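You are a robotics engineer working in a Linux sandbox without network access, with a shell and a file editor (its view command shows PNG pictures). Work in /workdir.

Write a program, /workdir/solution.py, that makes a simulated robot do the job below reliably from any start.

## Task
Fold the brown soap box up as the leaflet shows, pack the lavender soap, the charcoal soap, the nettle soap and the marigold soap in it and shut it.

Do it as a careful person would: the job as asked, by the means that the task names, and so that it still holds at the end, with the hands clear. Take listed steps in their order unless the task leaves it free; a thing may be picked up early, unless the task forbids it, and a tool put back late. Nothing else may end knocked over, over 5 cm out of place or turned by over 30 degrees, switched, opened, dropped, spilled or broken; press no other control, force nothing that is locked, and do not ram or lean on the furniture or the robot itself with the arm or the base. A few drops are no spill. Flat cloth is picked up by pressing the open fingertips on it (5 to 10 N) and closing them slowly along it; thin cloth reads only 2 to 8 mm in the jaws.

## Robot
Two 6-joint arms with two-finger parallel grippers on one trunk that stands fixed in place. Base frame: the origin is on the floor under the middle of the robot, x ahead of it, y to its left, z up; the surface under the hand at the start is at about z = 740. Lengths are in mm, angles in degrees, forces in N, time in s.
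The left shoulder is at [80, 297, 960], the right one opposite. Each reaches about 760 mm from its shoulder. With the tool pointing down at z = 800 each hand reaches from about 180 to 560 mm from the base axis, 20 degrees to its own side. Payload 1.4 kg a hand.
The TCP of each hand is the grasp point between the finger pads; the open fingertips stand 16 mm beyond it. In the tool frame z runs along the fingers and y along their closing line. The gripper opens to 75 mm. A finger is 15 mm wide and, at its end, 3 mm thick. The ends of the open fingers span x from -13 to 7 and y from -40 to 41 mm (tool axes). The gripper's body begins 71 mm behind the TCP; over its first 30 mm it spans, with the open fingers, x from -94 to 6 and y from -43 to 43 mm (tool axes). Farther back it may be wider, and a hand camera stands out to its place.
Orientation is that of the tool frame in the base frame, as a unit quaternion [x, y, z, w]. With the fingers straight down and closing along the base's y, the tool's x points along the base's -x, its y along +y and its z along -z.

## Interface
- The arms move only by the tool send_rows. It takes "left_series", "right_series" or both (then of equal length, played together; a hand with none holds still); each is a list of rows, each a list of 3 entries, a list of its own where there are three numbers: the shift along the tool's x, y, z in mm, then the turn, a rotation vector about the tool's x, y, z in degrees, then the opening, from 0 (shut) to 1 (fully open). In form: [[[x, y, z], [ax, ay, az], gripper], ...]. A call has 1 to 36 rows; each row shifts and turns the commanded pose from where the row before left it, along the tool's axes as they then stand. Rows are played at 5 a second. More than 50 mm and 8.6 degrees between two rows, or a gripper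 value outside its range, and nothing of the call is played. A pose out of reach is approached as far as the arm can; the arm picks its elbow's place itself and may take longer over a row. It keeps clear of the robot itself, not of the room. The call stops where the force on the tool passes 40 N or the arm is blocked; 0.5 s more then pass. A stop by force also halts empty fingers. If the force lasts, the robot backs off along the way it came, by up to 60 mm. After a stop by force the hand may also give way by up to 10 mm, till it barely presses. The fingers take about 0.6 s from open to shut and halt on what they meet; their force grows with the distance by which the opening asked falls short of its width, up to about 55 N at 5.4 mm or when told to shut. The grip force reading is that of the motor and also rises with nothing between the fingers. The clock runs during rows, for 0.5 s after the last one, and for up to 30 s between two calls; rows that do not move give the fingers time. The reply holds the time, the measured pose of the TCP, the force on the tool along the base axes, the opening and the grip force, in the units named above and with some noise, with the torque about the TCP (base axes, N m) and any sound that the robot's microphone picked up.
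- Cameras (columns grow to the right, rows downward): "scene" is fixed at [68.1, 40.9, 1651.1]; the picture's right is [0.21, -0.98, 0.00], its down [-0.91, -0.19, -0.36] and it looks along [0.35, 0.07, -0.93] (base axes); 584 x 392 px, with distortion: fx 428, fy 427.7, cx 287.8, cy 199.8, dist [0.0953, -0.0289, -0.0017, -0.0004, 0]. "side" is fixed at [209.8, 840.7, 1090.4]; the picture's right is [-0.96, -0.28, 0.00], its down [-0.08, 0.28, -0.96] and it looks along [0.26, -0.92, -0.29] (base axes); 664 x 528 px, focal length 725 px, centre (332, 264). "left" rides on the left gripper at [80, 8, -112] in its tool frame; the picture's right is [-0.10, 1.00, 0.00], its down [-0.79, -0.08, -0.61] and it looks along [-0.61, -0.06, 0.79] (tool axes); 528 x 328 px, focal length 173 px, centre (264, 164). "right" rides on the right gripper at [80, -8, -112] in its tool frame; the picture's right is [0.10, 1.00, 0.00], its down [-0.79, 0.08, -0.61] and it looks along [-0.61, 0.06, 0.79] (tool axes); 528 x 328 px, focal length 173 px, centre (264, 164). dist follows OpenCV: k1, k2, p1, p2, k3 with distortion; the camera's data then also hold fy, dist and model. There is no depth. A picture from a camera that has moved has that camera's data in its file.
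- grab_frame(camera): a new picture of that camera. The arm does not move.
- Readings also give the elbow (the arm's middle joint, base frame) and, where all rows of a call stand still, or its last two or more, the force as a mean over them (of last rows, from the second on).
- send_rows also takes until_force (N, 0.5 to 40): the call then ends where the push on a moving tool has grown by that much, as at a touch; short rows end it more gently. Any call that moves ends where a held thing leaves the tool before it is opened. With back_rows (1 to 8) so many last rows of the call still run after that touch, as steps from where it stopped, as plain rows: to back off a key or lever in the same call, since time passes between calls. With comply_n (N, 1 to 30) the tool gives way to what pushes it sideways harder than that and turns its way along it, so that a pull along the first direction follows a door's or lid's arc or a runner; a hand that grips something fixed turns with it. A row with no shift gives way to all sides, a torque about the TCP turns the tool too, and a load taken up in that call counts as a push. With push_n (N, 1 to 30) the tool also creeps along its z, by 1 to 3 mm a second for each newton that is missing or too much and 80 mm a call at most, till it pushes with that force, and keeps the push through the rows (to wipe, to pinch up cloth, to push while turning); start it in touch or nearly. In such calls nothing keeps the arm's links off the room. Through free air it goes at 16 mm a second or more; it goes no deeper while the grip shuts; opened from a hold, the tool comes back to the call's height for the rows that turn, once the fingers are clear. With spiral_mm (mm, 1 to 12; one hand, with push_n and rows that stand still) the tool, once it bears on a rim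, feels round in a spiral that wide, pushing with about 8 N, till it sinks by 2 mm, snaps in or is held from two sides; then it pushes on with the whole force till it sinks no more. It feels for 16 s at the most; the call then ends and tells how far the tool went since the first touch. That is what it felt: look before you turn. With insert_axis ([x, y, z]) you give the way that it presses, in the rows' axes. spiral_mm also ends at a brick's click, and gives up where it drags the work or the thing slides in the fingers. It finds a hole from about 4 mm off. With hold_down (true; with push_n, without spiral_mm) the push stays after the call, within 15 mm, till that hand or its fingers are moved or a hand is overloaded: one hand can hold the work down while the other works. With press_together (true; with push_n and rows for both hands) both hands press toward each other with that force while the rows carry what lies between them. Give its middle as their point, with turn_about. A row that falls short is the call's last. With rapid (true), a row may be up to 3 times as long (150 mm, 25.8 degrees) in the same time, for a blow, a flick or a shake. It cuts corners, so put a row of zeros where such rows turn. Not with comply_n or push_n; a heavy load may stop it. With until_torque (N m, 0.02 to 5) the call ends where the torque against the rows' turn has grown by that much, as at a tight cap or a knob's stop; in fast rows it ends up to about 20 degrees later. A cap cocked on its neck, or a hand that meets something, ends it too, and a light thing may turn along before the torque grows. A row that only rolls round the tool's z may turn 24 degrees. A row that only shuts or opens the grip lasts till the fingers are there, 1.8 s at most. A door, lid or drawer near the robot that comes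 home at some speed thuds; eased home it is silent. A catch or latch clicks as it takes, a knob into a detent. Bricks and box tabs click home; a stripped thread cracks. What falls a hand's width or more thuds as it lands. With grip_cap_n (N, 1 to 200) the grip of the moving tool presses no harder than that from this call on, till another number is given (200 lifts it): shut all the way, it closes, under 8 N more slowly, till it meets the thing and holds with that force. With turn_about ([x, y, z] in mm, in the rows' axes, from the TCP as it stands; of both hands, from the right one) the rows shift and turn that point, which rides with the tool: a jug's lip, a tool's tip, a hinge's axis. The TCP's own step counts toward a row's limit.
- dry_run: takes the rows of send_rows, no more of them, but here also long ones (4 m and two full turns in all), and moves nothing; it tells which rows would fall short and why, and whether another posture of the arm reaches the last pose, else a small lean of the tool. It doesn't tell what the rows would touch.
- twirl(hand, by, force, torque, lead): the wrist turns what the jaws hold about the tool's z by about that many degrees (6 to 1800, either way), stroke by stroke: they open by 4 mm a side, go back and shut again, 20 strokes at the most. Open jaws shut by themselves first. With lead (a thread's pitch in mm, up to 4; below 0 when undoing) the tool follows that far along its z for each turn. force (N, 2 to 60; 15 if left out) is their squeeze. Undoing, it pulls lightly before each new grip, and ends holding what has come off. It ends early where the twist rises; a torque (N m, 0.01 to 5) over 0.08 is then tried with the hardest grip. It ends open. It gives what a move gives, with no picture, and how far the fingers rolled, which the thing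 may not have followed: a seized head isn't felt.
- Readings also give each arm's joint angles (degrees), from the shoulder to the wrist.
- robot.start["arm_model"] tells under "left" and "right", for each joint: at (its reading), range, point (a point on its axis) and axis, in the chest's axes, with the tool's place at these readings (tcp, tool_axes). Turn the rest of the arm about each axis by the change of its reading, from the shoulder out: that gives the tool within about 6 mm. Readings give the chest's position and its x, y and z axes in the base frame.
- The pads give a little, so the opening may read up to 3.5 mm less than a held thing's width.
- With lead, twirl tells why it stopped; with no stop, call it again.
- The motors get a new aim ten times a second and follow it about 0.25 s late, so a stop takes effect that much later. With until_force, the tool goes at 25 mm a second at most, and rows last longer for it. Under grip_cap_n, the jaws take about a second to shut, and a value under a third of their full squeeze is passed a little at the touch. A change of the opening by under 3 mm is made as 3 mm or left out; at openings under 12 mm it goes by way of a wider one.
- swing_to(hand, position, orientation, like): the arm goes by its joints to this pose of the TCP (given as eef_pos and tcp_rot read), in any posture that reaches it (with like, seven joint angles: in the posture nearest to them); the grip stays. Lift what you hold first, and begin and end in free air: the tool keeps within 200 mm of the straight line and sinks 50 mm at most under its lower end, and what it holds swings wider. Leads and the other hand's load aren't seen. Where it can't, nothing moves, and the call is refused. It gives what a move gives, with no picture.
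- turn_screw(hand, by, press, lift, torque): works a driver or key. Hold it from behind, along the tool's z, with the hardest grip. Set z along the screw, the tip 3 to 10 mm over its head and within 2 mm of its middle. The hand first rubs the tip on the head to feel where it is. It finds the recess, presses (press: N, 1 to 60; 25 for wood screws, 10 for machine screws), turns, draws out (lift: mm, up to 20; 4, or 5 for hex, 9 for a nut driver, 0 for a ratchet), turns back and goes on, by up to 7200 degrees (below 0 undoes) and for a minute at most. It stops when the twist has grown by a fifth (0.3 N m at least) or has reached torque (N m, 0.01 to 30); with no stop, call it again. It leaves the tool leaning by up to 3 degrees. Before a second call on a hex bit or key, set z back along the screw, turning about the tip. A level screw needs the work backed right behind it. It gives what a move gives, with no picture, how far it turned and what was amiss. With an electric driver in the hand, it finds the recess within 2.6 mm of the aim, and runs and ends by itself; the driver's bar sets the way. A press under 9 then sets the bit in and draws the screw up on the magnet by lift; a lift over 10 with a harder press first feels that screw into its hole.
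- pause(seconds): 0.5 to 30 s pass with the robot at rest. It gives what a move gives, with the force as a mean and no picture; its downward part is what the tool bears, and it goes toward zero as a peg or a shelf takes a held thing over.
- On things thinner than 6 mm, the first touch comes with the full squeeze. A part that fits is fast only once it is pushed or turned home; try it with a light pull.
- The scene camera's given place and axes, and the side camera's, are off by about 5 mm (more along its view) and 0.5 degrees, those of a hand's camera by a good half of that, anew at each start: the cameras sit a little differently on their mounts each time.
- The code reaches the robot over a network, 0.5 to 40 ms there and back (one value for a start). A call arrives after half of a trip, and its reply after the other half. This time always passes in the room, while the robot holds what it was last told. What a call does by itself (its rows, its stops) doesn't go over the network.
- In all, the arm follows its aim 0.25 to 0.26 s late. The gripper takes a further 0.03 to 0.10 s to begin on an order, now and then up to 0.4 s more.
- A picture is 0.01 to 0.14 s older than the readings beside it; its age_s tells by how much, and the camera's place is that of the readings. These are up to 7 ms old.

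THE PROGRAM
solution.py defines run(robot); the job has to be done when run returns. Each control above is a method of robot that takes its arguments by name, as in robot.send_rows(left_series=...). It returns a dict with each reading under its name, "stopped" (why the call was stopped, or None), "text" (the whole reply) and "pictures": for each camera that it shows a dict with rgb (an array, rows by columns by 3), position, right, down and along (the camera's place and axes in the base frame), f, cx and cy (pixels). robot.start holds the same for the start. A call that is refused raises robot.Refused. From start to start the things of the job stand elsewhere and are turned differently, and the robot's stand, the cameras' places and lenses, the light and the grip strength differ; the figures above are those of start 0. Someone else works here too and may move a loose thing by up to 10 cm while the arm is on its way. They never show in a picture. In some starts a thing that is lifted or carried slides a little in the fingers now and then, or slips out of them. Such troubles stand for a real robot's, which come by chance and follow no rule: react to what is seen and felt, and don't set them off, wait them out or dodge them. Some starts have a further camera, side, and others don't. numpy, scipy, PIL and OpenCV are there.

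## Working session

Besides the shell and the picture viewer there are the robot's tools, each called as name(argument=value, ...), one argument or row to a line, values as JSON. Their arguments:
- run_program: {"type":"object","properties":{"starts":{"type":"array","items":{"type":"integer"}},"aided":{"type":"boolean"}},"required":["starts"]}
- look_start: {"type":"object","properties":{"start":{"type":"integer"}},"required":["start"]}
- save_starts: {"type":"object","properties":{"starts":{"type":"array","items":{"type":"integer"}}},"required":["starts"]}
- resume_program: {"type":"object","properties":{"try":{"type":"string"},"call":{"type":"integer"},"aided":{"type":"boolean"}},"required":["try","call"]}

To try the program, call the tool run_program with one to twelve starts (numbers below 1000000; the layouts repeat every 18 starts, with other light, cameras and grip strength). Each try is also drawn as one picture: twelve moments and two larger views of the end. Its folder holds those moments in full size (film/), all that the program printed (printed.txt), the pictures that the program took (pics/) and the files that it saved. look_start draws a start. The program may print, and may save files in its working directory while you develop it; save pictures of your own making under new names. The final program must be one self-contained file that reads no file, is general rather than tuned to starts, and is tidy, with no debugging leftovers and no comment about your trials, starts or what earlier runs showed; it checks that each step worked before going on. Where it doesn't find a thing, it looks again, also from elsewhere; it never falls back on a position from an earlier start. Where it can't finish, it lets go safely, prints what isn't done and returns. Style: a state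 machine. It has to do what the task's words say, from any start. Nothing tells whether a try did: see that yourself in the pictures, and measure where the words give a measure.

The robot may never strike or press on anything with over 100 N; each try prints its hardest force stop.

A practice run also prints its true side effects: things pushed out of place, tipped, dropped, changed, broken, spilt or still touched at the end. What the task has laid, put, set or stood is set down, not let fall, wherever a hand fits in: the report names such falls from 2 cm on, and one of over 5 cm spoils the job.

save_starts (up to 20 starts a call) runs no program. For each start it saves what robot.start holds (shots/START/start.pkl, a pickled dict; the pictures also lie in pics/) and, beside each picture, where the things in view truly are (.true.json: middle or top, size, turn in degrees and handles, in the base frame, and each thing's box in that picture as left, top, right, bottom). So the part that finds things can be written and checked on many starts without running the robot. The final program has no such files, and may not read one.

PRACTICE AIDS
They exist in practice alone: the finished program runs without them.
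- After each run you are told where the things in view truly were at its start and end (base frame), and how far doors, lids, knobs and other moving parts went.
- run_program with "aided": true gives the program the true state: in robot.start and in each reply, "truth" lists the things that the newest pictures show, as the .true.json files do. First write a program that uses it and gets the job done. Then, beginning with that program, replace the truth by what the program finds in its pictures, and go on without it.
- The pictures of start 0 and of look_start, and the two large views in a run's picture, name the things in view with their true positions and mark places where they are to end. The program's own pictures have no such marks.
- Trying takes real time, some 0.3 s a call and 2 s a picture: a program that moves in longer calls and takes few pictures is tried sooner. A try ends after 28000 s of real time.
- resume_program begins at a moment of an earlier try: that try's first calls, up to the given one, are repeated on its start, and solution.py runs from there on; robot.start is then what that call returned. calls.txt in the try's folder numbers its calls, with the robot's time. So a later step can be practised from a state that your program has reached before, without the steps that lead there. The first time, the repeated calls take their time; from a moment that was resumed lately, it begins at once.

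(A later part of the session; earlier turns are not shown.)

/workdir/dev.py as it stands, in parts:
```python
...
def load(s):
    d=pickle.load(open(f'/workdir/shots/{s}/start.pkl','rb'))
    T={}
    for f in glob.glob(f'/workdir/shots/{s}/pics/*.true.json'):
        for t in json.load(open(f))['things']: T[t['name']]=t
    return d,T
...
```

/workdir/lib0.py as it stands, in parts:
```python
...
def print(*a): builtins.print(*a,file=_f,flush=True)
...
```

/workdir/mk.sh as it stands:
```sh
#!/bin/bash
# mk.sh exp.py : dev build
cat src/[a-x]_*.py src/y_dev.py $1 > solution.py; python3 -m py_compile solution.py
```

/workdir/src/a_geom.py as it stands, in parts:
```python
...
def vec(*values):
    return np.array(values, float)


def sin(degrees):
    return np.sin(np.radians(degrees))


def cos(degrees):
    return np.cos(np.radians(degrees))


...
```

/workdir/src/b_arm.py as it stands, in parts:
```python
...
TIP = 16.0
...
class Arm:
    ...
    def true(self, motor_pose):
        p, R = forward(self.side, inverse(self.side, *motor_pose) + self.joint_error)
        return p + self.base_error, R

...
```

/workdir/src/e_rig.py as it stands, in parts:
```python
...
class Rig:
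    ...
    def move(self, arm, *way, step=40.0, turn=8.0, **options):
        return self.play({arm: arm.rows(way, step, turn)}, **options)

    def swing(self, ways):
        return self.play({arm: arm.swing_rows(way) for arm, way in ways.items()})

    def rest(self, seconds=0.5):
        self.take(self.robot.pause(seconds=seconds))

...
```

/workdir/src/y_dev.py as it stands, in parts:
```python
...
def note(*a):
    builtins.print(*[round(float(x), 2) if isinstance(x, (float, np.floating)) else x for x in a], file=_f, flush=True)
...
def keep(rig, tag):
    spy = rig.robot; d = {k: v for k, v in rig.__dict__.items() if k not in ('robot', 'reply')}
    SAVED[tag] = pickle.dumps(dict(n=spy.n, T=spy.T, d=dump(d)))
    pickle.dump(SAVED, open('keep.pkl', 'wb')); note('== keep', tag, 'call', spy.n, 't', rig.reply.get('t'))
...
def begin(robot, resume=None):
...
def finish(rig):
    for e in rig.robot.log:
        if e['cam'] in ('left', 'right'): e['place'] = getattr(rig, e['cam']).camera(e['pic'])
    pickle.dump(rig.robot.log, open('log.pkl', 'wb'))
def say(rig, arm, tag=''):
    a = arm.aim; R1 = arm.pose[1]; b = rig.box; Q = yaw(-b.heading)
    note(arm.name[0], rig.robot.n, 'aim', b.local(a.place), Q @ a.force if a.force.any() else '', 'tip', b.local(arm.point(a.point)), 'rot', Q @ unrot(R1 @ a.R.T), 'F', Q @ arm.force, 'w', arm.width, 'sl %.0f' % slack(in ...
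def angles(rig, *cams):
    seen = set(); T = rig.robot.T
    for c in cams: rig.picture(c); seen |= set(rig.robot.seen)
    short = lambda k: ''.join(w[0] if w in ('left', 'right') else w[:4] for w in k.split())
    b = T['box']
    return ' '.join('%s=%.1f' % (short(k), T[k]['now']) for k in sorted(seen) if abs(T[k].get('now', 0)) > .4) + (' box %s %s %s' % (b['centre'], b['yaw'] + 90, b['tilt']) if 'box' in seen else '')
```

```bash
cd /workdir; cat src/a_geom.py src/b_arm.py
```

```text
import cv2
import numpy as np
from scipy.ndimage import map_coordinates
from scipy.optimize import least_squares
from scipy.spatial.transform import Rotation

TABLE = 740.0
UP = np.array([0.0, 0.0, 1.0])


class Trouble(Exception):
    """A step did not work."""


# ---------------------------------------------------------------- geometry

def vec(*values):
    return np.array(values, float)


def sin(degrees):
    return np.sin(np.radians(degrees))


def cos(degrees):
    return np.cos(np.radians(degrees))


def bearing(x, y):
    return np.degrees(np.arctan2(y, x))


def wrap(degrees, period=360.0):
    return (degrees + period / 2) % period - period / 2


def rot(degrees):
    """The matrix of a rotation vector."""
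    return cv2.Rodrigues(np.radians(np.array(degrees, float)))[0]


def unrot(matrix):
    return Rotation.from_matrix(matrix).as_rotvec(degrees=True)


def yaw(degrees):
    return rot([0, 0, degrees])


def orient(heading, pitch=0.0, roll=0.0):
    """Tool pointing down, its slanted side (-x) toward the heading.

    The fingertips lead along the heading by pitch, and to its left by roll.
    """
    return yaw(heading) @ rot([0, -pitch, 0]) @ rot([roll, 0, 0]) @ np.diag([-1.0, 1.0, -1.0])


UPPER_ARM, FOREARM, WRIST = 264.0, vec(-60, 0, 245), 74.0
HAND = vec(44, 0, 166.3)
JOINT_LOW = vec(-148, -88, 20, -88, 2, -118)
JOINT_HIGH = vec(173, 118, 175, 88, 178, 118)
JOINT_STIFFNESS = vec(78, 78, 78, 11, 11, 11)  # N m per radian


def shoulder(side):
    """side is 1 for the left arm and -1 for the right one."""
    return vec(60, 300 * side, 960)


def chain(side, q):
    """The joints' places and axes, and the tool's rotation."""
    R = yaw(-side * q[0])
    places, axes = [shoulder(side), shoulder(side) + R @ [20, 0, 0]], [-side * UP]
    for angle, link in zip(q[1:4], (UP * UPPER_ARM, FOREARM, UP * WRIST)):
        axes.append(R[:, 1])
        R = R @ rot([0, angle, 0])
        places.append(places[-1] + R @ link)
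    axes.append(-side * R[:, 0])
    R = R @ rot([side * (90 - q[4]), 0, 0]) @ yaw(-side * q[5])
    return np.array(places + places[-1:]), np.array(axes + [-side * R[:, 2]]), R


def forward(side, q):
    """Joint angles to the pose of the TCP."""
    places, _, R = chain(side, q)
    return places[-1] + R @ HAND, R


def lead(side, q, point, force):
    """How far the soft joints' command must lead for a point of the tool to exert a force."""
    places, axes, R = chain(side, q)
    levers = (places[-1] + R @ (HAND + point) - places) / 1000
    return np.degrees((np.cross(levers, force) * axes).sum(1) / JOINT_STIFFNESS)


def inverse(side, p, R):
    """Joint angles for a pose of the TCP; the elbow is straight where it is too far."""
    w = p - R @ HAND - shoulder(side)
    swing = bearing(w[0], w[1])
    Q = yaw(-swing) @ R
    z = Q[:, 2]
    dip = bearing(z[0], -z[2])
    out, up = np.hypot(w[0], w[1]) - 20 - WRIST * cos(dip), w[2] + WRIST * sin(dip)
    a, b = UPPER_ARM, np.linalg.norm(FOREARM)
    c = np.clip(np.hypot(out, up), 30, a + b - 1e-6)
    q2 = 90 - bearing(out, up) - np.degrees(np.arccos((a * a + c * c - b * b) / (2 * a * c)))
    q3 = 180 - np.degrees(np.arccos((a * a + b * b - c * c) / (2 * a * b))) + bearing(FOREARM[2], -FOREARM[0])
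    x = vec(-sin(dip), 0, -cos(dip))
    spin = bearing(Q[:, 0] @ x, Q[:, 0] @ np.cross(z, x))
    lean = np.degrees(np.arcsin(np.clip(z[1], -1, 1)))
    return vec(-side * swing, q2, q3, dip + 90 - q2 - q3, 90 + side * lean, -side * spin)


def slack(q):
    """Degrees left to the nearest joint stop."""
    return min((q - JOINT_LOW).min(), (JOINT_HIGH - q).min())


# ---------------------------------------------------------------- arms

OPENING = 75.0
TIP = 16.0


class Aim:
    """A waypoint: where a point of the tool is to be, how the tool is turned, and what it exerts there."""

    def __init__(self, place, R, gap=None, point=(0, 0, TIP), force=(0, 0, 0)):
        self.place, self.R, self.gap = np.array(place, float), R, gap
        self.point, self.force = np.array(point, float), np.array(force, float)

    @property
    def tcp(self):
        return self.place - self.R @ self.point

    def toward(self, other, t):
        here = self.tcp + self.R @ other.point
        return Aim(here + (other.place - here) * t, self.R @ rot(unrot(self.R.T @ other.R) * t), other.gap,
                   other.point, self.force + (other.force - self.force) * t)

    def shifted(self, by, gap=None, force=(0, 0, 0)):
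        return Aim(self.place + by, self.R, gap, self.point, force)


class Arm:
    """One arm. Poses are true ones: the errors of the readings are taken out."""

    def __init__(self, name, reply):
        self.name = name
        self.side = 1 if name == "left" else -1
        self.joint_error = np.zeros(6)
        self.base_error = np.zeros(3)
        self.read(reply)
        self.gap = OPENING
        self.give_in()
        picture = reply["pictures"][name]
        p, R = self.motor_pose
        self.eye = R.T @ (np.array(picture["position"]) - p), R.T @ camera_axes(picture)
        self.eye_shift = np.zeros(3)
        self.eye_turn = np.zeros(3)

    def read(self, reply):
        self.motor_pose = (np.array(reply[self.name + "_eef_pos"], float),
                           Rotation.from_quat(reply[self.name + "_tcp_rot"]).as_matrix())
        self.width = reply[self.name + "_width"]
        self.force = np.array(reply[self.name + "_force"], float)

    def true(self, motor_pose):
        p, R = forward(self.side, inverse(self.side, *motor_pose) + self.joint_error)
        return p + self.base_error, R

    def joints(self, p, R):
        return inverse(self.side, p - self.base_error, R) - self.joint_error

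    @property
    def pose(self):
        return self.true(self.motor_pose)

    def give_in(self):
        """After a stop the command is where the arm is."""
        self.sent = self.motor_pose
        self.aim = Aim(*self.pose, point=(0, 0, 0))

    def command(self, aim):
        q = self.joints(aim.tcp, aim.R)
        return q + lead(self.side, q, aim.point, aim.force)

    def point(self, on_tool):
        p, R = self.pose
        return p + R @ on_tool

    def reaches(self, aim, spare=1.0):
        return slack(self.command(aim)) > spare

    def stride(self, joints, step, turn):
        """The number of rows that a run of joint angles needs."""
        poses = [forward(self.side, q) for q in joints]
        load = max(max(np.linalg.norm(b[0] - a[0]) / step, np.linalg.norm(unrot(a[1].T @ b[1])) / turn)
                   for a, b in zip(poses, poses[1:]))
        return max(1, int(np.ceil(load * (len(poses) - 1))))

    def rows(self, way, step=40.0, turn=8.0):
        """Rows along straight lines through the waypoints."""
        rows, gap = [], self.gap
        for aim in way:
            gap = gap if aim.gap is None else aim.gap
            count = self.stride([self.command(self.aim.toward(aim, t)) for t in np.linspace(0, 1, 5)], step, turn)
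            rows += [(self.command(self.aim.toward(aim, t)), gap) for t in np.arange(1, count + 1) / count]
            self.aim = aim
        return rows

    def swing_rows(self, way):
        """Rows through the waypoints that move the joints evenly, for free air."""
        rows, q, gap = [], inverse(self.side, *self.sent), self.gap
        for aim in way:
            gap = gap if aim.gap is None else aim.gap
            end = np.clip(self.command(aim), JOINT_LOW + 1, JOINT_HIGH - 1)
            count = self.stride(np.linspace(q, end, 7), 45, 8)
            rows += [(joints, gap) for joints in np.linspace(q, end, count + 1)[1:]]
            q, self.aim = end, aim
        return rows

    def series(self, rows):
        """The rows as send_rows takes them; the arm notes them as sent."""
        series = []
        for q, self.gap in rows:
            p, R = forward(self.side, np.clip(q, JOINT_LOW + 0.5, JOINT_HIGH - 0.5))
            p0, R0 = self.sent
            shift, spin = R0.T @ (p - p0), unrot(R0.T @ R)
            shift *= min(1.0, 49.5 / (np.linalg.norm(shift) + 1e-9))
            spin *= min(1.0, 8.5 / (np.linalg.norm(spin) + 1e-9))
            series.append([shift.tolist(), spin.tolist(), float(np.clip(self.gap / OPENING, 0, 1))])
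            self.sent = p0 + R0 @ shift, R0 @ rot(spin)
        return series

    def camera(self, picture):
        """True place and axes of the hand camera for one of its pictures."""
        R = camera_axes(picture) @ self.eye[1].T
        p, R = self.true((np.array(picture["position"]) - R @ self.eye[0], R))
        return p + R @ (self.eye[0] + self.eye_shift), R @ rot(self.eye_turn) @ self.eye[1]
```

```bash
cd /workdir; cat src/c_view.py src/d_box.py
```

```text
# ---------------------------------------------------------------- pictures

def camera_axes(picture):
    axes = np.column_stack([picture[key] for key in ("right", "down", "along")])
    return Rotation.from_matrix(axes).as_matrix()


class View:
    """A picture, its camera, and its colours relative to the bare table's."""

    def __init__(self, picture, place=None):
        self.picture = picture
        self.position, self.axes = place or (np.array(picture["position"], float), camera_axes(picture))
        rgb = cv2.GaussianBlur(np.asarray(picture["rgb"], np.float32), (0, 0), 0.6) + 4
        self.height, self.width = rgb.shape[:2]
        grey = rgb.mean(2)
        warm = np.log(rgb[..., 0] / rgb[..., 2])
        green = np.log(rgb[..., 1] / np.sqrt(rgb[..., 0] * rgb[..., 2]))
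        bright = grey > np.percentile(grey, 50)
        counts, edges = np.histogram(warm[bright], np.arange(-0.5, 1.5, 0.02))
        counts = counts * (edges[:-1] < np.percentile(warm[bright], 45))
        table = bright & (abs(warm - edges[np.convolve(counts, np.ones(5), "same").argmax()] - 0.01) < 0.08)
        self.grey = grey / np.median(grey[table])
        self.warm = warm - np.median(warm[table])
        self.green = green - np.median(green[table])

    def local(self, points):
        return (np.asarray(points, float) - self.position) @ self.axes

    def pixels(self, local):
        """Pixels of points given in the camera's axes."""
        c = self.picture
        depth = np.maximum(local[..., 2], 1.0)
        x, y = local[..., 0] / depth, local[..., 1] / depth
        if c.get("dist") is not None:
            k1, k2, p1, p2, k3 = c["dist"]
            r2 = np.minimum(x * x + y * y, 1.5)
            gain = 1 + k1 * r2 + k2 * r2 ** 2 + k3 * r2 ** 3
            x, y = (x * gain + 2 * p1 * x * y + p2 * (r2 + 2 * x * x),
                    y * gain + p1 * (r2 + 2 * y * y) + 2 * p2 * x * y)
        return np.stack([c["f"] * x + c["cx"], c.get("fy", c["f"]) * y + c["cy"]], -1)

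    def project(self, points):
        return self.pixels(self.local(points))

    def shows(self, pixels, border=3):
        x, y = pixels[..., 0], pixels[..., 1]
        return (x > border) & (x < self.width - 1 - border) & (y > border) & (y < self.height - 1 - border)

    def plan(self, image, xs, ys, z):
        """An image laid out on the level z: rows go along x, columns along y."""
        points = np.stack(np.broadcast_arrays(xs[:, None], ys[None], z), -1)
        pixels = self.project(points).astype(np.float32)
        return cv2.remap(image.astype(np.float32), pixels[..., 0], pixels[..., 1], cv2.INTER_LINEAR)

    def cardness(self):
        """1 on card, -1 on what is plainly something else, 0 where it is too dark to tell."""
        card = np.clip((self.warm - 0.28) / 0.1, -1, 1)
        card = np.minimum(card, np.clip((1.05 - self.warm) / 0.1, -1, 1))
        card = np.minimum(card, np.clip((0.22 - abs(self.green)) / 0.05, -1, 1))
        return card * (self.grey > 0.33)


def sample(image, pixels):
    return map_coordinates(image, [pixels[..., 1], pixels[..., 0]], order=1, mode="nearest")


def peak(strength, places):
    """Place and height of each row's strongest response, between the samples."""
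    best = strength.argmax(1)
    near = np.clip(best[:, None] + np.arange(-2, 3), 0, len(places) - 1)
    weight = np.take_along_axis(strength, near, 1).clip(1e-6) ** 2
    return (weight * places[near]).sum(1) / weight.sum(1), strength.max(1)


def normals(view, points, along, outward):
    """Pixels of edge points, and the edges' outward normals in the picture."""
    pixels = view.project(points)
    run = view.project(points + along) - pixels
    normal = np.column_stack([-run[:, 1], run[:, 0]]) / (np.linalg.norm(run, axis=1)[:, None] + 1e-9)
    return pixels, normal * np.sign(((view.project(points + outward) - pixels) * normal).sum(1))[:, None]


# Outlines of an open finger in the tool frame: two ends, and the way out of the finger.
FINGER_EDGES = [((-7.8, 37.5, 11.2), (-20.3, 37.5, -4.8), (0, -1, 0)),
                ((-20.3, 37.5, -4.8), (-33.6, 37.5, -26.8), (0, -1, 0)),
                ((8, 40.3, 11.2), (8, 43.5, -6.8), (0, 1, 0)),
                ((8, 43.5, -9.8), (8, 56.4, -40.8), (0, 1, 0))]


def find_eye_shift(arm, pictures):
    """How far the hand camera sits off its given place, from the open fingers' outline."""
    edges = np.array([np.array(edge) * [1, sign, 1] for edge in FINGER_EDGES for sign in (1, -1)])
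    a, b, outward = np.repeat(edges, 9, 0).transpose(1, 0, 2)
    points = a + (b - a) * np.tile(np.linspace(0.1, 0.9, 9), len(edges))[:, None]
    view = View(pictures[0], arm.eye)
    grey = np.mean([View(picture).grey for picture in pictures], 0)
    shift = np.zeros(3)
    for reach in (14, 10, 6, 4, 3):
        pixels, normal = normals(view, points - shift, (b - a) / 50, outward)
        steps = np.arange(-reach - 1, reach + 1.1, 0.5)
        line = sample(grey, pixels[:, None] + normal[:, None] * steps[:, None])
        rise = line[:, 4:] - line[:, :-4]
        rough = peak(rise / (line[:, :-4] + 0.15), steps[2:-2])[0]
        found = pixels + normal * peak(rise * (abs(steps[2:-2] - rough[:, None]) < 2.2), steps[2:-2])[0][:, None]
        shift = least_squares(lambda s: ((view.project(points - s) - found) * normal).sum(1), shift,
                              loss="cauchy", f_scale=max(0.4, reach / 6)).x
    return shift


# ---------------------------------------------------------------- the box
# Box frame: the origin is on the table under the middle of the base, u points to the lid, v to its left.

CARD = 2.6
SIDE_V, END_U, EAR_U, WALL = 91.4, 74.1, 70.8, 39.3
TOP_U, INNER_U, LID_U, FLAP_U, WING_V = -113.4, -120.3, 113.4, 251.0, 86.3

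# The left half of the flat blank's outline, from the inner wall to the tuck flap.
HALF_BLANK = [(-157.5, 0), (-157.5, 32), (-160.5, 33), (-160.5, 67), (-157.5, 68), (-157.5, 85.9), (-121.4, 88.7),
              (-121.4, 118.7), (-101.5, 128.7), (-71, 128.7), (-71, 130.7), (71, 130.7), (71, 128.7),
              (97.5, 128.7), (117.3, 118.7), (117.3, 86.3), (119.2, 86.3), (126.2, 100.3), (139.3, 110.4),
              (154.4, 118), (233.5, 118), (245.3, 87.1), (251, 86.3), (251, 82.6), (282.8, 70.4), (282.8, 0)]


def mirrored(half):
    return np.array(half + [(u, -v) for u, v in half[::-1] if v], float)


BLANK = mirrored(HALF_BLANK)


def rim(polygon, spacing=3.0):
    """Points along a clockwise outline, with its direction and outward normal there."""
    points, along = [], []
    for a, b in zip(polygon, np.roll(polygon, -1, 0)):
        length = np.linalg.norm(b - a)
        for t in np.arange(3, length - 2.99, spacing):
            points.append(a + (b - a) * t / length)
            along.append((b - a) / length)
    points, along = (np.pad(x, ((0, 0), (0, 1))) for x in (points, along))
    return points, along, np.cross(UP, along)


class Box:
    """Where the box lies and how far each panel is folded."""

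    def __init__(self, x, y, heading):
        self.x, self.y, self.heading = x, y, heading

    def at(self, points):
        return np.asarray(points, float) @ yaw(self.heading).T + [self.x, self.y, TABLE]

    def local(self, points):
        return (np.asarray(points, float) - [self.x, self.y, TABLE]) @ yaw(self.heading)


def find_blank(views):
    """The flat blank's rough place, by laying its shape over the table seen from above."""
    cell = 4.0
    xs, ys = np.arange(-150, 1100, cell), np.arange(-750, 750, cell)
    card = np.clip(sum(view.plan(view.cardness(), xs, ys, TABLE + CARD) for view in views), -1, 1)
    best = None
    for heading in np.arange(-180, 180, 2.0):
        corners = (BLANK @ yaw(heading)[:2, :2].T / cell + 80)[:, ::-1]
        shape = cv2.fillPoly(np.zeros((161, 161), np.uint8), [np.int32(corners * 16)], 1, shift=4)
        border = cv2.dilate(shape, np.ones((9, 9), np.uint8)) - shape
        pattern = shape / shape.sum() - 0.6 * border / border.sum()
        score = cv2.matchTemplate(card, pattern.astype(np.float32), cv2.TM_CCORR) / 1.6
        i, j = np.unravel_index(score.argmax(), score.shape)
        if best is None or score[i, j] > best[0]:
            best = score[i, j], Box(xs[i + 80], ys[j + 80], heading)
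    return best


def place_camera(view, box, rough):
    """Moves the view's camera so that the flat blank's outline fits; tells whether it did."""
    points, along, outward = rim(BLANK)
    clear = ~((abs(points[:, 1]) < 98) & (abs(abs(points[:, 0]) - 119) < 4))
    turn = yaw(box.heading)
    points, along, outward = box.at(points[clear]), along[clear] @ turn.T, outward[clear] @ turn.T
    if rough:
        card = cv2.GaussianBlur(view.cardness().astype(np.float32), (0, 0), 2)
        probes = [view.local(points[::3] + outward[::3] * d) for d in (-12, 12)]

        def fit(spin):
            inside, outside = (view.pixels(probe @ rot(spin)) for probe in probes)
            return ((sample(card, inside) - sample(card, outside)) * view.shows(inside) * view.shows(outside)).sum()

        grid = np.arange(-10, 10.1, 2)
        view.axes = view.axes @ rot(max(((a, b, c) for a in grid for b in grid for c in (-6, -3, 0, 3, 6)), key=fit))
    for reach in (16, 12, 8, 5, 3, 2, 2):
        edge = points + np.outer(((view.position - points) * outward).sum(1) < 0, UP * CARD)
        pixels, normal = normals(view, edge, along, outward)
        steps = np.arange(-reach - 3, reach + 3.1, 0.5)
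        line = pixels[:, None] + normal[:, None] * steps[:, None]
        warm, grey = sample(view.warm, line), sample(view.grey, line)
        plausible = (warm[:, :-12] > 0.3) & (warm[:, :-12] < 1) & (warm[:, 12:] < 0.25) & (grey[:, 12:] > 0.45)
        offset, strength = peak((warm[:, 4:-8] - warm[:, 8:-4]) * plausible, steps[6:-6])
        good = (strength > 0.12) & view.shows(pixels) & (view.local(edge)[:, 2] > 20)
        if good.sum() < 80:
            return False
        found, local = (pixels + normal * offset[:, None])[good], view.local(edge[good])

        def misses(x):
            return ((view.pixels((local - x[:3]) @ rot(x[3:] / 4)) - found) * normal[good]).sum(1)

        result = least_squares(lambda x: np.r_[misses(x), x * 0.03], np.zeros(6), loss="cauchy",
                               f_scale=max(0.5, reach / 4), max_nfev=8)
        view.position, view.axes = view.position + view.axes @ result.x[:3], view.axes @ rot(result.x[3:] / 4)
    return (abs(misses(result.x)) < 0.5).sum() > max(130, 0.75 * good.sum())


def calibrate(arms, box, sightings):
    """Fits both arms' errors and the blank's place to the sightings (arm, picture, camera on the box)."""
    eye_shifts = [arm.eye_shift for arm in arms]
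    start = vec(box.x, box.y, box.heading)
    spread = np.r_[np.tile([0.5, 0.6, 0.7, 5, 4, 4, 20, 20, 20, 0.7, 0.7, 0.7, 0.35, 0.35, 0.35], 2), 10, 10, 2]

    def misses(x):
        box.x, box.y, box.heading = start + x[30:]
        out = [x / spread]
        for arm, eye_shift, own in zip(arms, eye_shifts, x[:30].reshape(2, 15)):
            arm.joint_error, arm.base_error = own[:6].copy(), own[6:9].copy()
            arm.eye_shift, arm.eye_turn = eye_shift + own[9:12], own[12:].copy()
            usual = vec(380, 100 * arm.side, 820), orient(0)
            out.append((arm.true(usual)[0] - usual[0]) / 6)
        for arm, picture, (position, axes) in sightings:
            p, R = arm.camera(picture)
            out += [(p - box.at(position)) / 0.7, unrot(R @ (yaw(box.heading) @ axes).T) / 0.17]
        return np.concatenate(out)

    rest = misses(least_squares(misses, np.zeros(33), x_scale=spread, loss="soft_l1", max_nfev=25).x)
    return np.sqrt(np.mean(rest[39:] ** 2))
```

```bash
cd /workdir; cat src/e_rig.py src/y_dev.py e5.py; cat mont.py dev.py; ls runs | tail -8; ls runs/018_start17 runs/018_start17/pics | head -60
```

```text
# ---------------------------------------------------------------- the robot

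class Rig:
    """Both arms, the cameras and what is known about the box."""

    def __init__(self, robot):
        self.robot = robot
        self.left, self.right = self.arms = [Arm(name, robot.start) for name in ("left", "right")]
        self.box = None
        self.reply = robot.start

    def take(self, reply):
        self.reply = reply
        for arm in self.arms:
            arm.read(reply)

    def play(self, plans, **options):
        """Plays rows for one arm or both; tells whether all of them ran."""
        count = max(len(rows) for rows in plans.values())
        plans = {arm: rows + rows[-1:] * (count - len(rows)) for arm, rows in plans.items()}
        for first in range(0, count, 36):
            series = {arm.name + "_series": arm.series(rows[first:first + 36]) for arm, rows in plans.items()}
            self.take(self.robot.send_rows(**series, **options))
            if self.reply["stopped"] or "out of reach" in self.reply["text"]:
                for arm in plans:
                    arm.give_in()
                return False
        return True

    def move(self, arm, *way, step=40.0, turn=8.0, **options):
        return self.play({arm: arm.rows(way, step, turn)}, **options)

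    def swing(self, ways):
        return self.play({arm: arm.swing_rows(way) for arm, way in ways.items()})

    def rest(self, seconds=0.5):
        self.take(self.robot.pause(seconds=seconds))

    def picture(self, name):
        return self.robot.grab_frame(camera=name)["pictures"][name]

    def look(self, arm):
        picture = self.picture(arm.name)
        return View(picture, arm.camera(picture))

    def aside(self, arm):
        return Aim((290, 330 * arm.side, 915), orient(0, 10), OPENING)

    def on_box(self, place, heading=0.0, pitch=0.0, roll=0.0, gap=None, point=(0, 0, TIP), force=(0, 0, 0)):
        """A waypoint given in the box frame."""
        box = self.box
        return Aim(box.at(place), orient(box.heading + heading, pitch, roll), gap, point, yaw(box.heading) @ force)


def survey(rig):
    """Finds the blank, and looks at it from several sides to learn the arms' errors."""
    rig.swing({arm: [rig.aside(arm)] for arm in rig.arms})
    score, rig.box = find_blank([View(rig.picture("scene"))])
    if score < 0.5:
        raise Trouble("the blank is not to be seen")
    box = rig.box
    middle = box.at([20, 0, 0])
    sightings = []
    for arm in rig.arms:
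        pictures = []
        for x, y, z, heading, pitch, roll in ((0, 90, 170, 0, 15, 10), (-20, 60, 140, 75, 25, 0),
                                              (0, 20, 110, 35, 5, -15), (30, 70, 110, 0, 20, 28),
                                              (-30, 110, 130, 50, 0, 0)):
            p = vec(np.clip(middle[0] + x, 340, 430), middle[1] * 0.7 + y * arm.side, TABLE + z)
            rig.swing({arm: [Aim(p, orient(-heading * arm.side, pitch, -roll * arm.side), OPENING, (0, 0, 0))]})
            rig.rest()
            pictures.append(rig.picture(arm.name))
        rig.swing({arm: [rig.aside(arm)]})
        arm.eye_shift = find_eye_shift(arm, pictures)
        for picture in pictures:
            view = View(picture, arm.camera(picture))
            if place_camera(view, box, rough=True):
                sightings.append((arm, picture, (box.local(view.position), yaw(-box.heading) @ view.axes)))
    misfit = calibrate(rig.arms, box, sightings)
    note("survey", score, len(sightings), misfit, box.x, box.y, box.heading)
    for arm in rig.arms:
        note(arm.name, arm.joint_error, arm.base_error, arm.eye_shift, arm.eye_turn)


# ---- dev hooks
import pickle, builtins, copy
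np.set_printoptions(suppress=True, linewidth=200, precision=1)
_f = open('out.txt', 'w')
def note(*a):
    builtins.print(*[round(float(x), 2) if isinstance(x, (float, np.floating)) else x for x in a], file=_f, flush=True)
class Spy:
    def __init__(s, robot):
        s.robot = robot; s.start = robot.start; s.Refused = robot.Refused; s.n = 0; s.T = {}; s.seen = []; s.log = []; s.truth(robot.start)
    def truth(s, r):
        if r.get('truth') is not None and r.get('pictures'):
            s.seen = []
            for t in r['truth']:
                k = t['name'].replace('brown soap box', '').strip() or 'box'; s.T[k] = t; s.seen.append(k)
    def __getattr__(s, name):
        def call(**kw):
            r = getattr(s.robot, name)(**kw); s.n += 1; s.truth(r)
            if name == 'grab_frame':
                s.log.append(dict(n=s.n, cam=kw['camera'], pic=r['pictures'][kw['camera']], T={k: s.T[k] for k in s.seen}))
            elif name != 'dry_run':
                extra = [l for l in r['text'].split('\n') if not l.startswith(('t:', 'left_', 'right_', 'chest', 'left joints allow', 'right joints allow'))]
                if extra or r['stopped']: note('   !', s.n, r['stopped'], extra)
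            return r
        return call
SAVED = {}
def keep(rig, tag):
    spy = rig.robot; d = {k: v for k, v in rig.__dict__.items() if k not in ('robot', 'reply')}
    SAVED[tag] = pickle.dumps(dict(n=spy.n, T=spy.T, d=dump(d)))
    pickle.dump(SAVED, open('keep.pkl', 'wb')); note('== keep', tag, 'call', spy.n, 't', rig.reply.get('t'))
def dump(x):
    if isinstance(x, (Arm, Box, Aim)): return ('@', type(x).__name__, {k: dump(v) for k, v in x.__dict__.items()})
    if isinstance(x, dict): return {k: dump(v) for k, v in x.items()}
    if isinstance(x, list): return [dump(v) for v in x]
    return x
def undump(x):
    if isinstance(x, tuple) and len(x) == 3 and isinstance(x[0], str) and x[0] == '@':
        o = object.__new__(globals()[x[1]]); o.__dict__.update(undump(x[2])); return o
    if isinstance(x, dict): return {k: undump(v) for k, v in x.items()}
    if isinstance(x, list): return [undump(v) for v in x]
    return x
def begin(robot, resume=None):
    spy = Spy(robot)
    if not resume: return Rig(spy)
    SAVED.update(pickle.load(open('/workdir/runs/%s/keep.pkl' % resume[0], 'rb')))
    k = pickle.loads(SAVED[resume[1]]); rig = object.__new__(Rig); rig.__dict__.update(undump(k['d']))
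    rig.left, rig.right = rig.arms; rig.robot = spy; rig.reply = robot.start; spy.n = k['n']; spy.T = k['T']
    for a in rig.arms:
        if 'aim' not in a.__dict__: a.aim = Aim(*a.true(a.sent), point=(0, 0, 0))
    return rig
def finish(rig):
    for e in rig.robot.log:
        if e['cam'] in ('left', 'right'): e['place'] = getattr(rig, e['cam']).camera(e['pic'])
    pickle.dump(rig.robot.log, open('log.pkl', 'wb'))
def say(rig, arm, tag=''):
    a = arm.aim; R1 = arm.pose[1]; b = rig.box; Q = yaw(-b.heading)
    note(arm.name[0], rig.robot.n, 'aim', b.local(a.place), Q @ a.force if a.force.any() else '', 'tip', b.local(arm.point(a.point)), 'rot', Q @ unrot(R1 @ a.R.T), 'F', Q @ arm.force, 'w', arm.width, 'sl %.0f' % slack(inverse(arm.side, *arm.sent)), tag)
def angles(rig, *cams):
    seen = set(); T = rig.robot.T
    for c in cams: rig.picture(c); seen |= set(rig.robot.seen)
    short = lambda k: ''.join(w[0] if w in ('left', 'right') else w[:4] for w in k.split())
    b = T['box']
    return ' '.join('%s=%.1f' % (short(k), T[k]['now']) for k in sorted(seen) if abs(T[k].get('now', 0)) > .4) + (' box %s %s %s' % (b['centre'], b['yaw'] + 90, b['tilt']) if 'box' in seen else '')

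def run(robot):
    rig=begin(robot,('015_start17','dragged'));L,R=rig.arms;W=rig.on_box;b=rig.box
    fin=(0,-37.5,TIP)
    s=lambda d,z,ro,fv=0,fz=0:W([-20,-130.7+d,z],0,0,ro,75,fin,(0,fv,fz))
    h=lambda z,f=0:W([-10,5,z],5,5,-35,0,force=(0,0,-f))
    rig.swing({L:[h(50)],R:[s(-15,60,5)]})
    rig.move(L,h(3),h(3,22),step=12);say(rig,L,'hold')
    rig.move(R,s(-12,20,5),s(-10,0,5,0,-3),step=10);say(rig,R,'down')
    rig.move(R,s(0,0,5,11,-3),step=12);say(rig,R,'push')
    rig.move(R,s(0,2,5,11,2),s(3,15,5,11,5),s(11,27,8,11,2),step=10);say(rig,R,angles(rig,'right'))
    rig.picture('side')
    rig.move(R,s(25,30,12,9,0),step=5);say(rig,R,angles(rig,'right'))
    rig.move(R,s(-15,30,12),step=10);note(angles(rig,'right'))
    finish(rig)
import sys,cv2,numpy as np
def mont(files,out,cols,scale=1.0):
    ims=[cv2.imread(f) if isinstance(f,str) else f for f in files]
    ims=[cv2.resize(i,None,fx=scale,fy=scale,interpolation=cv2.INTER_CUBIC if scale>1 else cv2.INTER_AREA) for i in ims]
    h=max(i.shape[0] for i in ims); w=max(i.shape[1] for i in ims)
    rows=(len(ims)+cols-1)//cols
    M=np.zeros((rows*h,cols*w,3),np.uint8)
    for k,i in enumerate(ims):
        M[(k//cols)*h:(k//cols)*h+i.shape[0],(k%cols)*w:(k%cols)*w+i.shape[1]]=i
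    cv2.imwrite(out,M)
if __name__=='__main__':
    mont(sys.argv[4:],sys.argv[1],int(sys.argv[2]),float(sys.argv[3]))
import json,pickle,glob,numpy as np,cv2
def load(s):
    d=pickle.load(open(f'/workdir/shots/{s}/start.pkl','rb'))
    T={}
    for f in glob.glob(f'/workdir/shots/{s}/pics/*.true.json'):
        for t in json.load(open(f))['things']: T[t['name']]=t
    return d,T
def project(p,X):
    d=np.asarray(X,float)-p['position']
    x=d@p['right'];y=d@p['down'];z=d@p['along']
    x=x/z;y=y/z
    if 'dist' in p:
        k1,k2,p1,p2,k3=p['dist'];r2=x*x+y*y
        g=1+k1*r2+k2*r2*r2+k3*r2**3
        x,y=x*g+2*p1*x*y+p2*(r2+2*x*x),y*g+p1*(r2+2*y*y)+2*p2*x*y
    return np.stack([p['f']*x+p['cx'],p.get('fy',p['f'])*y+p['cy']],-1)
def boxframe(T):
    b=T['brown soap box'];a=np.radians(b['yaw']+90)
    return np.array(b['centre'][:2]),a
def ortho(p,o,a,z,ur,vr,res):
    u=np.arange(ur[0],ur[1],res);v=np.arange(vr[1],vr[0],-res)
    U,V=np.meshgrid(u,v)
    X=np.stack([o[0]+U*np.cos(a)-V*np.sin(a),o[1]+U*np.sin(a)+V*np.cos(a),np.full_like(U,z)],-1)
    q=project(p,X).astype(np.float32)
    return cv2.remap(p['rgb'],q[...,0],q[...,1],cv2.INTER_CUBIC)
def loadpic(f):
    p={k:(np.array(v) if isinstance(v,list) else v) for k,v in json.load(open(f.replace('.png','.json'))).items()}
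    p['rgb']=cv2.imread(f)[...,::-1].copy();return p
013_start17
013_start9
014_start17
014_start9
015_start17
016_start17
017_start17
018_start17
runs/018_start17:
calls.txt
film
film.png
log.pkl
out.txt
pics
printed.txt
solution.py

runs/018_start17/pics:
063_right.json
063_right.png
064_side.json
064_side.png
066_right.json
066_right.png
068_right.json
068_right.png
```

View /workdir/start0/pics/000_scene.png

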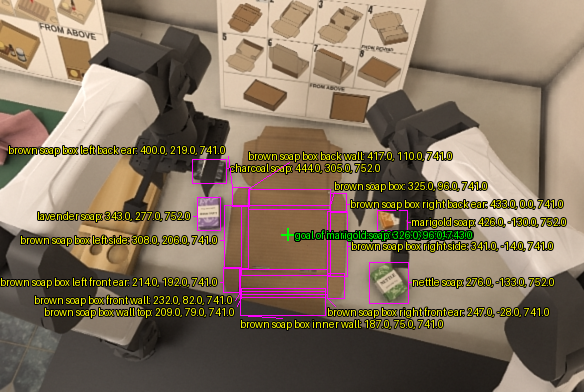

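View /workdir/start0/pics/000_side.png

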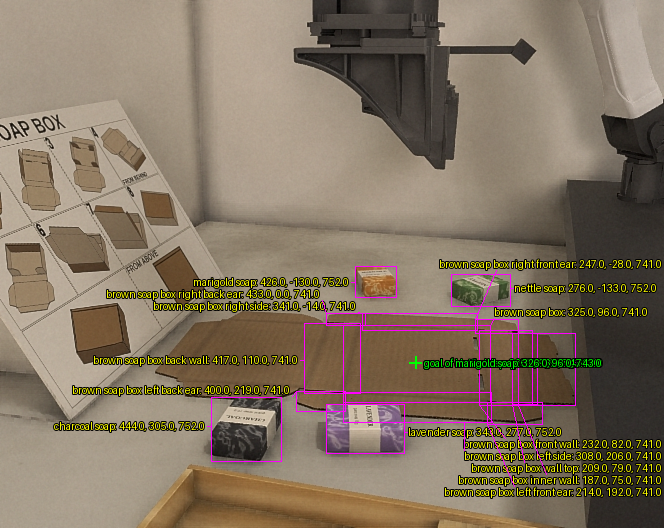

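```bash
cd /workdir; python3 - <<'E'
import json
d=json.load(open('shots/17/pics/000_scene.true.json'))
print(d.keys())
for t in d['things']: print(t)
E
cat runs/018_start17/out.txt; cat runs/018_start17/printed.txt | head -30
```

```text
dict_keys(['time_s', 'things'])
{'name': 'brown soap box', 'centre': [475.0, -24.0, 741.0], 'size': [183.0, 148.0, 3.0], 'yaw': -86.0, 'tilt': 0, 'foot_top_z': [740.0, 743.0], 'box': [261, 182, 332, 243]}
{'name': 'lavender soap', 'centre': [366.0, 171.0, 752.0], 'size': [68.0, 46.0, 24.0], 'yaw': 121.0, 'tilt': 0, 'foot_top_z': [740.0, 764.0], 'box': [358, 183, 386, 205]}
{'name': 'brown soap box inside', 'top': [477.0, -24.0, 743.0], 'size': [156.0, 111.0], 'yaw': -86.0}
{'name': 'charcoal soap', 'centre': [590.0, 177.0, 752.0], 'size': [68.0, 46.0, 24.0], 'yaw': 156.0, 'tilt': 0, 'foot_top_z': [740.0, 764.0], 'box': [342, 255, 371, 284]}
{'name': 'nettle soap', 'centre': [520.0, -225.0, 752.0], 'size': [68.0, 46.0, 24.0], 'yaw': 0.0, 'tilt': 0, 'foot_top_z': [740.0, 764.0], 'box': [216, 195, 238, 221]}
{'name': 'marigold soap', 'centre': [517.0, -344.0, 752.0], 'size': [68.0, 46.0, 24.0], 'yaw': 93.0, 'tilt': 0, 'foot_top_z': [740.0, 764.0], 'box': [174, 186, 203, 207]}
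{'name': 'brown soap box left front ear', 'centre': [373.0, 80.0, 741.0], 'handles': [[355.0, 70.0, 741.0]], 'moves': 'turns', 'axis': [-0.07, 1.0, 0.0], 'pivot': [397.0, 82.0, 741.0], 'now': 0.0, 'shut_open': [90.0, 0.0], 'box': [333, 181, 346, 197]}
{'name': 'brown soap box inner wall', 'centre': [337.0, -34.0, 741.0], 'handles': [[326.0, -35.0, 741.0]], 'moves': 'turns', 'axis': [-0.07, 1.0, 0.0], 'pivot': [356.0, -33.0, 741.0], 'now': 0.0, 'shut_open': [90.0, 0.0], 'box': [277, 156, 333, 179]}
{'name': 'brown soap box wall top', 'centre': [359.0, -32.0, 741.0], 'moves': 'turns', 'axis': [-0.07, 1.0, 0.0], 'pivot': [363.0, -32.0, 741.0], 'now': 0.0, 'shut_open': [90.0, 0.0], 'box': [276, 168, 334, 181]}
{'name': 'brown soap box front wall', 'centre': [382.0, -31.0, 741.0], 'moves': 'turns', 'axis': [-0.07, 1.0, 0.0], 'pivot': [401.0, -29.0, 741.0], 'now': -0.0, 'shut_open': [90.0, 0.0], 'box': [273, 169, 336, 194]}
{'name': 'brown soap box right front ear', 'centre': [388.0, -142.0, 741.0], 'handles': [[370.0, -139.0, 741.0]], 'moves': 'turns', 'axis': [-0.07, 1.0, 0.0], 'pivot': [413.0, -141.0, 741.0], 'now': 0.0, 'shut_open': [90.0, 0.0], 'box': [260, 166, 274, 183]}
{'name': 'brown soap box left side', 'centre': [467.0, 87.0, 741.0], 'moves': 'turns', 'axis': [1.0, 0.07, 0.0], 'pivot': [469.0, 67.0, 741.0], 'now': 0.0, 'shut_open': [90.0, 0.0], 'box': [324, 195, 345, 245]}
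{'name': 'brown soap box right side', 'centre': [483.0, -135.0, 741.0], 'moves': 'turns', 'axis': [-1.0, -0.07, 0.0], 'pivot': [482.0, -115.0, 741.0], 'now': 0.0, 'shut_open': [90.0, 0.0], 'box': [250, 181, 272, 230]}
{'name': 'brown soap box left back ear', 'centre': [560.0, 93.0, 741.0], 'handles': [[577.0, 86.0, 741.0]], 'moves': 'turns', 'axis': [0.07, -1.0, 0.0], 'pivot': [538.0, 92.0, 741.0], 'now': 0.0, 'shut_open': [90.0, 0.0], 'box': [322, 242, 337, 260]}
{'name': 'brown soap box back wall', 'centre': [569.0, -18.0, 741.0], 'moves': 'turns', 'axis': [0.07, -1.0, 0.0], 'pivot': [549.0, -19.0, 741.0], 'now': -0.0, 'shut_open': [90.0, 0.0], 'box': [259, 231, 324, 257]}
{'name': 'brown soap box right back ear', 'centre': [576.0, -128.0, 741.0], 'handles': [[592.0, -123.0, 741.0]], 'moves': 'turns', 'axis': [0.07, -1.0, 0.0], 'pivot': [554.0, -131.0, 741.0], 'now': 0.0, 'shut_open': [90.0, 0.0], 'box': [248, 227, 262, 245]}
l 45 aim [-10.   5.   3.] [  0.   0. -22.] tip [-13.4   7.1   1.5] rot [0.3 1.  0.1] F [-5.5  4.4 24.8] w 0.0 sl 59 hold
r 46 aim [ -20.  -140.7    0. ] [ 0.  0. -3.] tip [ -21.1 -142.5    0.2] rot [0.2 0.1 0. ] F [-6.3 -2.3  3.4] w 75.0 sl 44 down
r 47 aim [ -20.  -130.7    0. ] [-0. 11. -3.] tip [ -20.  -125.5    1.4] rot [ 1.7  0.3 -0.1] F [ 7.  -8.   2.8] w 75.0 sl 48 push
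r 49 aim [ -20.  -119.7   27. ] [-0. 11.  2.] tip [ -19.3 -112.8   32.1] rot [ 1.3 -0.1  0.3] F [ 8.1 -6.2 -1.3] w 75.0 sl 43 rside=47.5 box [437.0, -27.0, 741.0] 5.0 0
r 52 aim [ -20.  -105.7   30. ] [-0.  9.  0.] tip [ -19.8 -102.8   37.8] rot [0.5 0.1 0.3] F [-1.9 -8.9  1.6] w 75.0 sl 44 rside=66.0 box [437.0, -27.0, 741.0] 5.0 0
rside=31.2 box [437.0, -27.0, 741.0] 5.0 0
```

```bash
cd /workdir; ls v; cat runs/015_start17/solution.py | sed -n '/^def run/,$p'; cat runs/015_start17/out.txt | cut -c1-200
```

```text
a.png
b.png
c.png
def run(robot):
    rig=begin(robot,('014_start17','survey'));L,R=rig.arms;W=rig.on_box;b=rig.box
    def refit(arm):
        v=rig.look(arm);p0,A0=v.position.copy(),v.axes.copy();ok=place_camera(v,b,True)
        d=unrot(A0@v.axes.T);c=b.at([0,0,0]);n=p0+A0@v.axes.T@(c-v.position)
        note('refit',ok,n-c,d);b.x,b.y=n[:2];b.heading+=d[2]
    w=lambda a,z,du=0:W([-50+du,65*a.side,z],-20*a.side,20,-15*a.side,0)
    rig.swing({a:[w(a,60)] for a in rig.arms})
    rig.play({a:a.rows([w(a,-14)],12) for a in rig.arms})
    for a in rig.arms: say(rig,a,'press')
    rig.play({a:a.rows([w(a,-14,-85)],10) for a in rig.arms})
    for a in rig.arms: say(rig,a,'drag')
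    rig.play({a:a.rows([w(a,-14,-70),w(a,20,-70),w(a,100,-70)],20) for a in rig.arms})
    for a in rig.arms: say(rig,a,'up')
    note(angles(rig,'right'));b.x-=65;refit(R);refit(L)
    rig.rest();keep(rig,'dragged')
    fin=(0,-37.5,TIP)
    s=lambda d,z,ro:W([-30,-130.7+d,z],0,0,ro,75,fin)
    h=lambda z:W([-20,10,z],-10,15,-15,0)
    rig.swing({L:[h(50)],R:[s(-15,60,20)]})
    rig.move(L,h(-32),step=12);say(rig,L,'hold')
    for ro,pre in((13,45),(20,70),(40,70)):
        rig.move(R,s(-14,20,ro),s(-12,-4,ro),step=10);say(rig,R,'down',fin)
        rig.move(R,s(pre,-4,ro),step=10);say(rig,R,'push',fin)
        for z in range(6,40,5):
            rig.move(R,s(pre,z,ro),step=3);say(rig,R,angles(rig,'right'),fin)
            if b.local(R.point(np.array(fin)))[1]>-115: break
        rig.move(R,s(pre,40,ro),s(-15,40,ro));note(angles(rig,'right'))
    finish(rig)
press l 37 cmd [-50.  65. -14.] tip [-48.5  64.5   6.4] rot [-0.1 -0.1  0.2] F [-4.6  3.7 10.5] w 0.0 slack 71
press r 37 cmd [-50. -65. -14.] tip [-48.7 -66.3   5.3] rot [-0.1 -0.3 -0. ] F [-3.8 -3.6 11.2] w 0.0 slack 71
drag l 38 cmd [-135.   65.  -14.] tip [-92.9  56.3   8.2] rot [-2.3 -7.8  2.1] F [4.  1.  4.2] w 0.0 slack 56
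drag r 38 cmd [-135.  -65.  -14.] tip [-86.8 -61.8   7. ] rot [ 0.9 -9.1 -1.4] F [ 5.  -1.6  5.8] w 0.0 slack 48
up l 39 cmd [-120.   65.  100.] tip [-119.5   66.7   94.7] rot [ 0.7 -0.1  0.2] F [-0.8  0.8 -3.2] w 0.0 slack 60
up r 39 cmd [-120.  -65.  100.] tip [-119.6  -68.7   95.5] rot [-0.8  0.1 -0.2] F [-0.6 -1.2 -2.8] w 0.0 slack 59
 box [437.0, -27.0, 742.0] 5.0 0
refit True [26.  -1.8  0.1] [0.1 0.1 1.1]
refit True [-0.1 -1.5  1.2] [-0.2 -0.   0. ]
== keep dragged call 43 t 53.9
hold l 45 cmd [-20.  10. -32.] tip [-13.    1.4   5.5] rot [-2.3 -0.8 -0.5] F [-5.2  7.6 15. ] w 0.0 slack 63
down r 46 cmd [ -30.  -142.7   -4. ] tip [ -28.7 -143.3    0.7] rot [ 0.5 -0.4 -0. ] F [-0.4 -0.8  2.6] w 74.9 slack 48
push r 47 cmd [-30.  -85.7  -4. ] tip [ -28.9 -133.8    0.8] rot [-8.8  0.  -0.6] F [ -4.1 -10.9   4.5] w 75.0 slack 47
 box [444.0, -34.0, 741.0] 5.0 0 r 49 cmd [-30.  -85.7   6. ] tip [ -28.8 -134.2    1.6] rot [-8.9 -0.1 -0.6] F [ 1.3 -9.4 -0.8] w 75.0 slack 46
rside=1.0 box [444.0, -34.0, 741.0] 5.0 0 r 51 cmd [-30.  -85.7  11. ] tip [ -28.8 -134.3    2.3] rot [-8.8  0.  -0.6] F [ 0.5 -8.7 -0.9] w 75.0 slack 45
rside=4.5 box [444.0, -34.0, 741.0] 5.0 0 r 53 cmd [-30.  -85.7  16. ] tip [ -28.8 -134.1    4.5] rot [-8.8  0.  -0.4] F [-0.5 -9.2 -3.3] w 75.0 slack 44
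rside=9.2 box [444.0, -34.0, 741.0] 5.0 0 r 55 cmd [-30.  -85.7  21. ] tip [ -28.7 -133.9    8.1] rot [-8.9 -0.1 -0.5] F [ 9.5 -6.5 -6.4] w 75.0 slack 43
rside=13.3 box [444.0, -34.0, 741.0] 5.0 0 r 57 cmd [-30.  -85.7  26. ] tip [ -29.  -133.8   11.4] rot [-8.7  0.  -0.4] F [ 7.6 -4.8 -6. ] w 75.0 slack 43
 box [445.0, -35.0, 741.0] 5.0 0 r 59 cmd [-30.  -85.7  31. ] tip [ -31.8 -103.4   21. ] rot [-3.9  0.4 -0.5] F [-0.5 -1.7 -3.8] w 74.7 slack 42
   ! 60 None ['right hand out of reach, approached as far as the arm can: row 1 (row 1: the arm would meet the other arm; short by 7.0 mm and 0.0 degrees)']
 box [445.0, -35.0, 741.0] 5.0 0
down r 62 cmd [ -30.  -142.7   -4. ] tip [ -25.  -123.5    6.8] rot [ 3.6 -0.7  0.7] F [2.8 0.3 0.3] w 75.0 slack 50
push r 63 cmd [-30.  -60.7  -4. ] tip [-28.6 -76.5   7.1] rot [ 0.1  1.3 -2.9] F [ -3.8 -10.4   1.1] w 74.2 slack 51
   ! 64 None ['right hand out of reach, approached as far as the arm can: row 2 (row 2: the arm would meet the other arm; short by 3.0 mm and 0.0 degrees)']
 box [450.0, -39.0, 741.0] 5.0 0 r 65 cmd [-28.4 -76.7   7.3] tip [-28.4 -76.7   7.3] rot [0. 0. 0.] F [-2.4 -8.7  0.4] w 74.2 slack 48
   ! 66 None ['right hand out of reach, approached as far as the arm can: row 1 (row 1: the arm would meet the other arm; short by 38.0 mm and 3.0 degrees)']
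 box [450.0, -39.0, 741.0] 5.0 0
down r 68 cmd [ -30.  -142.7   -4. ] tip [ -25.2 -110.4    3.9] rot [ 3.5 -1.6  3.3] F [-2.6 -1.5  6.6] w 74.9 slack 49
push r 69 cmd [-30.  -60.7  -4. ] tip [-21.7 -92.2   4.1] rot [-6.  -0.2 -1.8] F [ -0.5 -19.4  14.7] w 75.0 slack 50
   ! 70 stopped in row 4 (right hand): the force on the tool passed its limit at 40 N (the readings are from after the stop) (hand on the other arm); the commanded pose is now the measured one ['stops
 box [452.0, -33.0, 741.0] 4.0 0 r 71 cmd [-22.  -67.8   9.7] tip [-22.  -67.8   9.7] rot [0. 0. 0.] F [-4.9 -0.9  2.4] w 75.0 slack 54
   ! 72 None ['stops so far: 1, the hardest at 40 N']
 box [452.0, -33.0, 741.0] 4.0 0
```

```bash
cd /workdir; cat > e6.py <<'E'

def run(robot):
    rig=begin(robot,('015_start17','dragged'));L,R=rig.arms;W=rig.on_box;b=rig.box
    fin=(0,-37.5,TIP)
    s=lambda d,z,ro,fv=0,fz=0:W([-20,-130.7+d,z],0,0,ro,75,fin,(0,fv,fz))
    h=lambda z,f=0:W([-10,5,z],5,5,-35,0,force=(0,0,-f))
    rig.swing({L:[h(50)],R:[s(-15,60,5)]})
    rig.move(L,h(3),h(3,22),step=12)
    rig.move(R,s(-12,20,5),s(-10,0,5,0,-3),step=10)
    rig.move(R,s(0,0,5,11,-3),step=12)
    rig.move(R,s(0,2,5,11,2),s(3,15,5,11,5),s(11,27,8,11,2),step=10)
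    rig.move(R,s(25,30,12,9,0),step=5);say(rig,R,angles(rig,'right'))
    rig.move(R,s(-20,30,12),step=10);note(angles(rig,'right'))
    def c(th,r=30,f=0,ro=10):
        n=vec(0,sin(th),cos(th))
        return W(vec(0,-91.4,1.3)+r*vec(0,-cos(th),sin(th))-3*n,0,0,ro,0,force=f*n)
    out=W([0,-150,30],0,0,10,0)
    rig.move(R,W([0,-150,60],0,0,10,0),out,out)
    rig.rest();keep(rig,'pried')
    for th in (80,95,110,125,140,155,170):
        rig.move(R,*[c(t,f=8) for t in list(range(60,th,20))+[th]],step=15);say(rig,R,angles(rig,'right'))
        rig.move(R,*[c(t,r=34) for t in list(range(60,th,20))[::-1]],out,step=15);note('rest',angles(rig,'right'))
    rig.rest(20);note('rest',angles(rig,'right'))
    finish(rig)
E
./mk.sh e6.py
```

```text
(no output)
```

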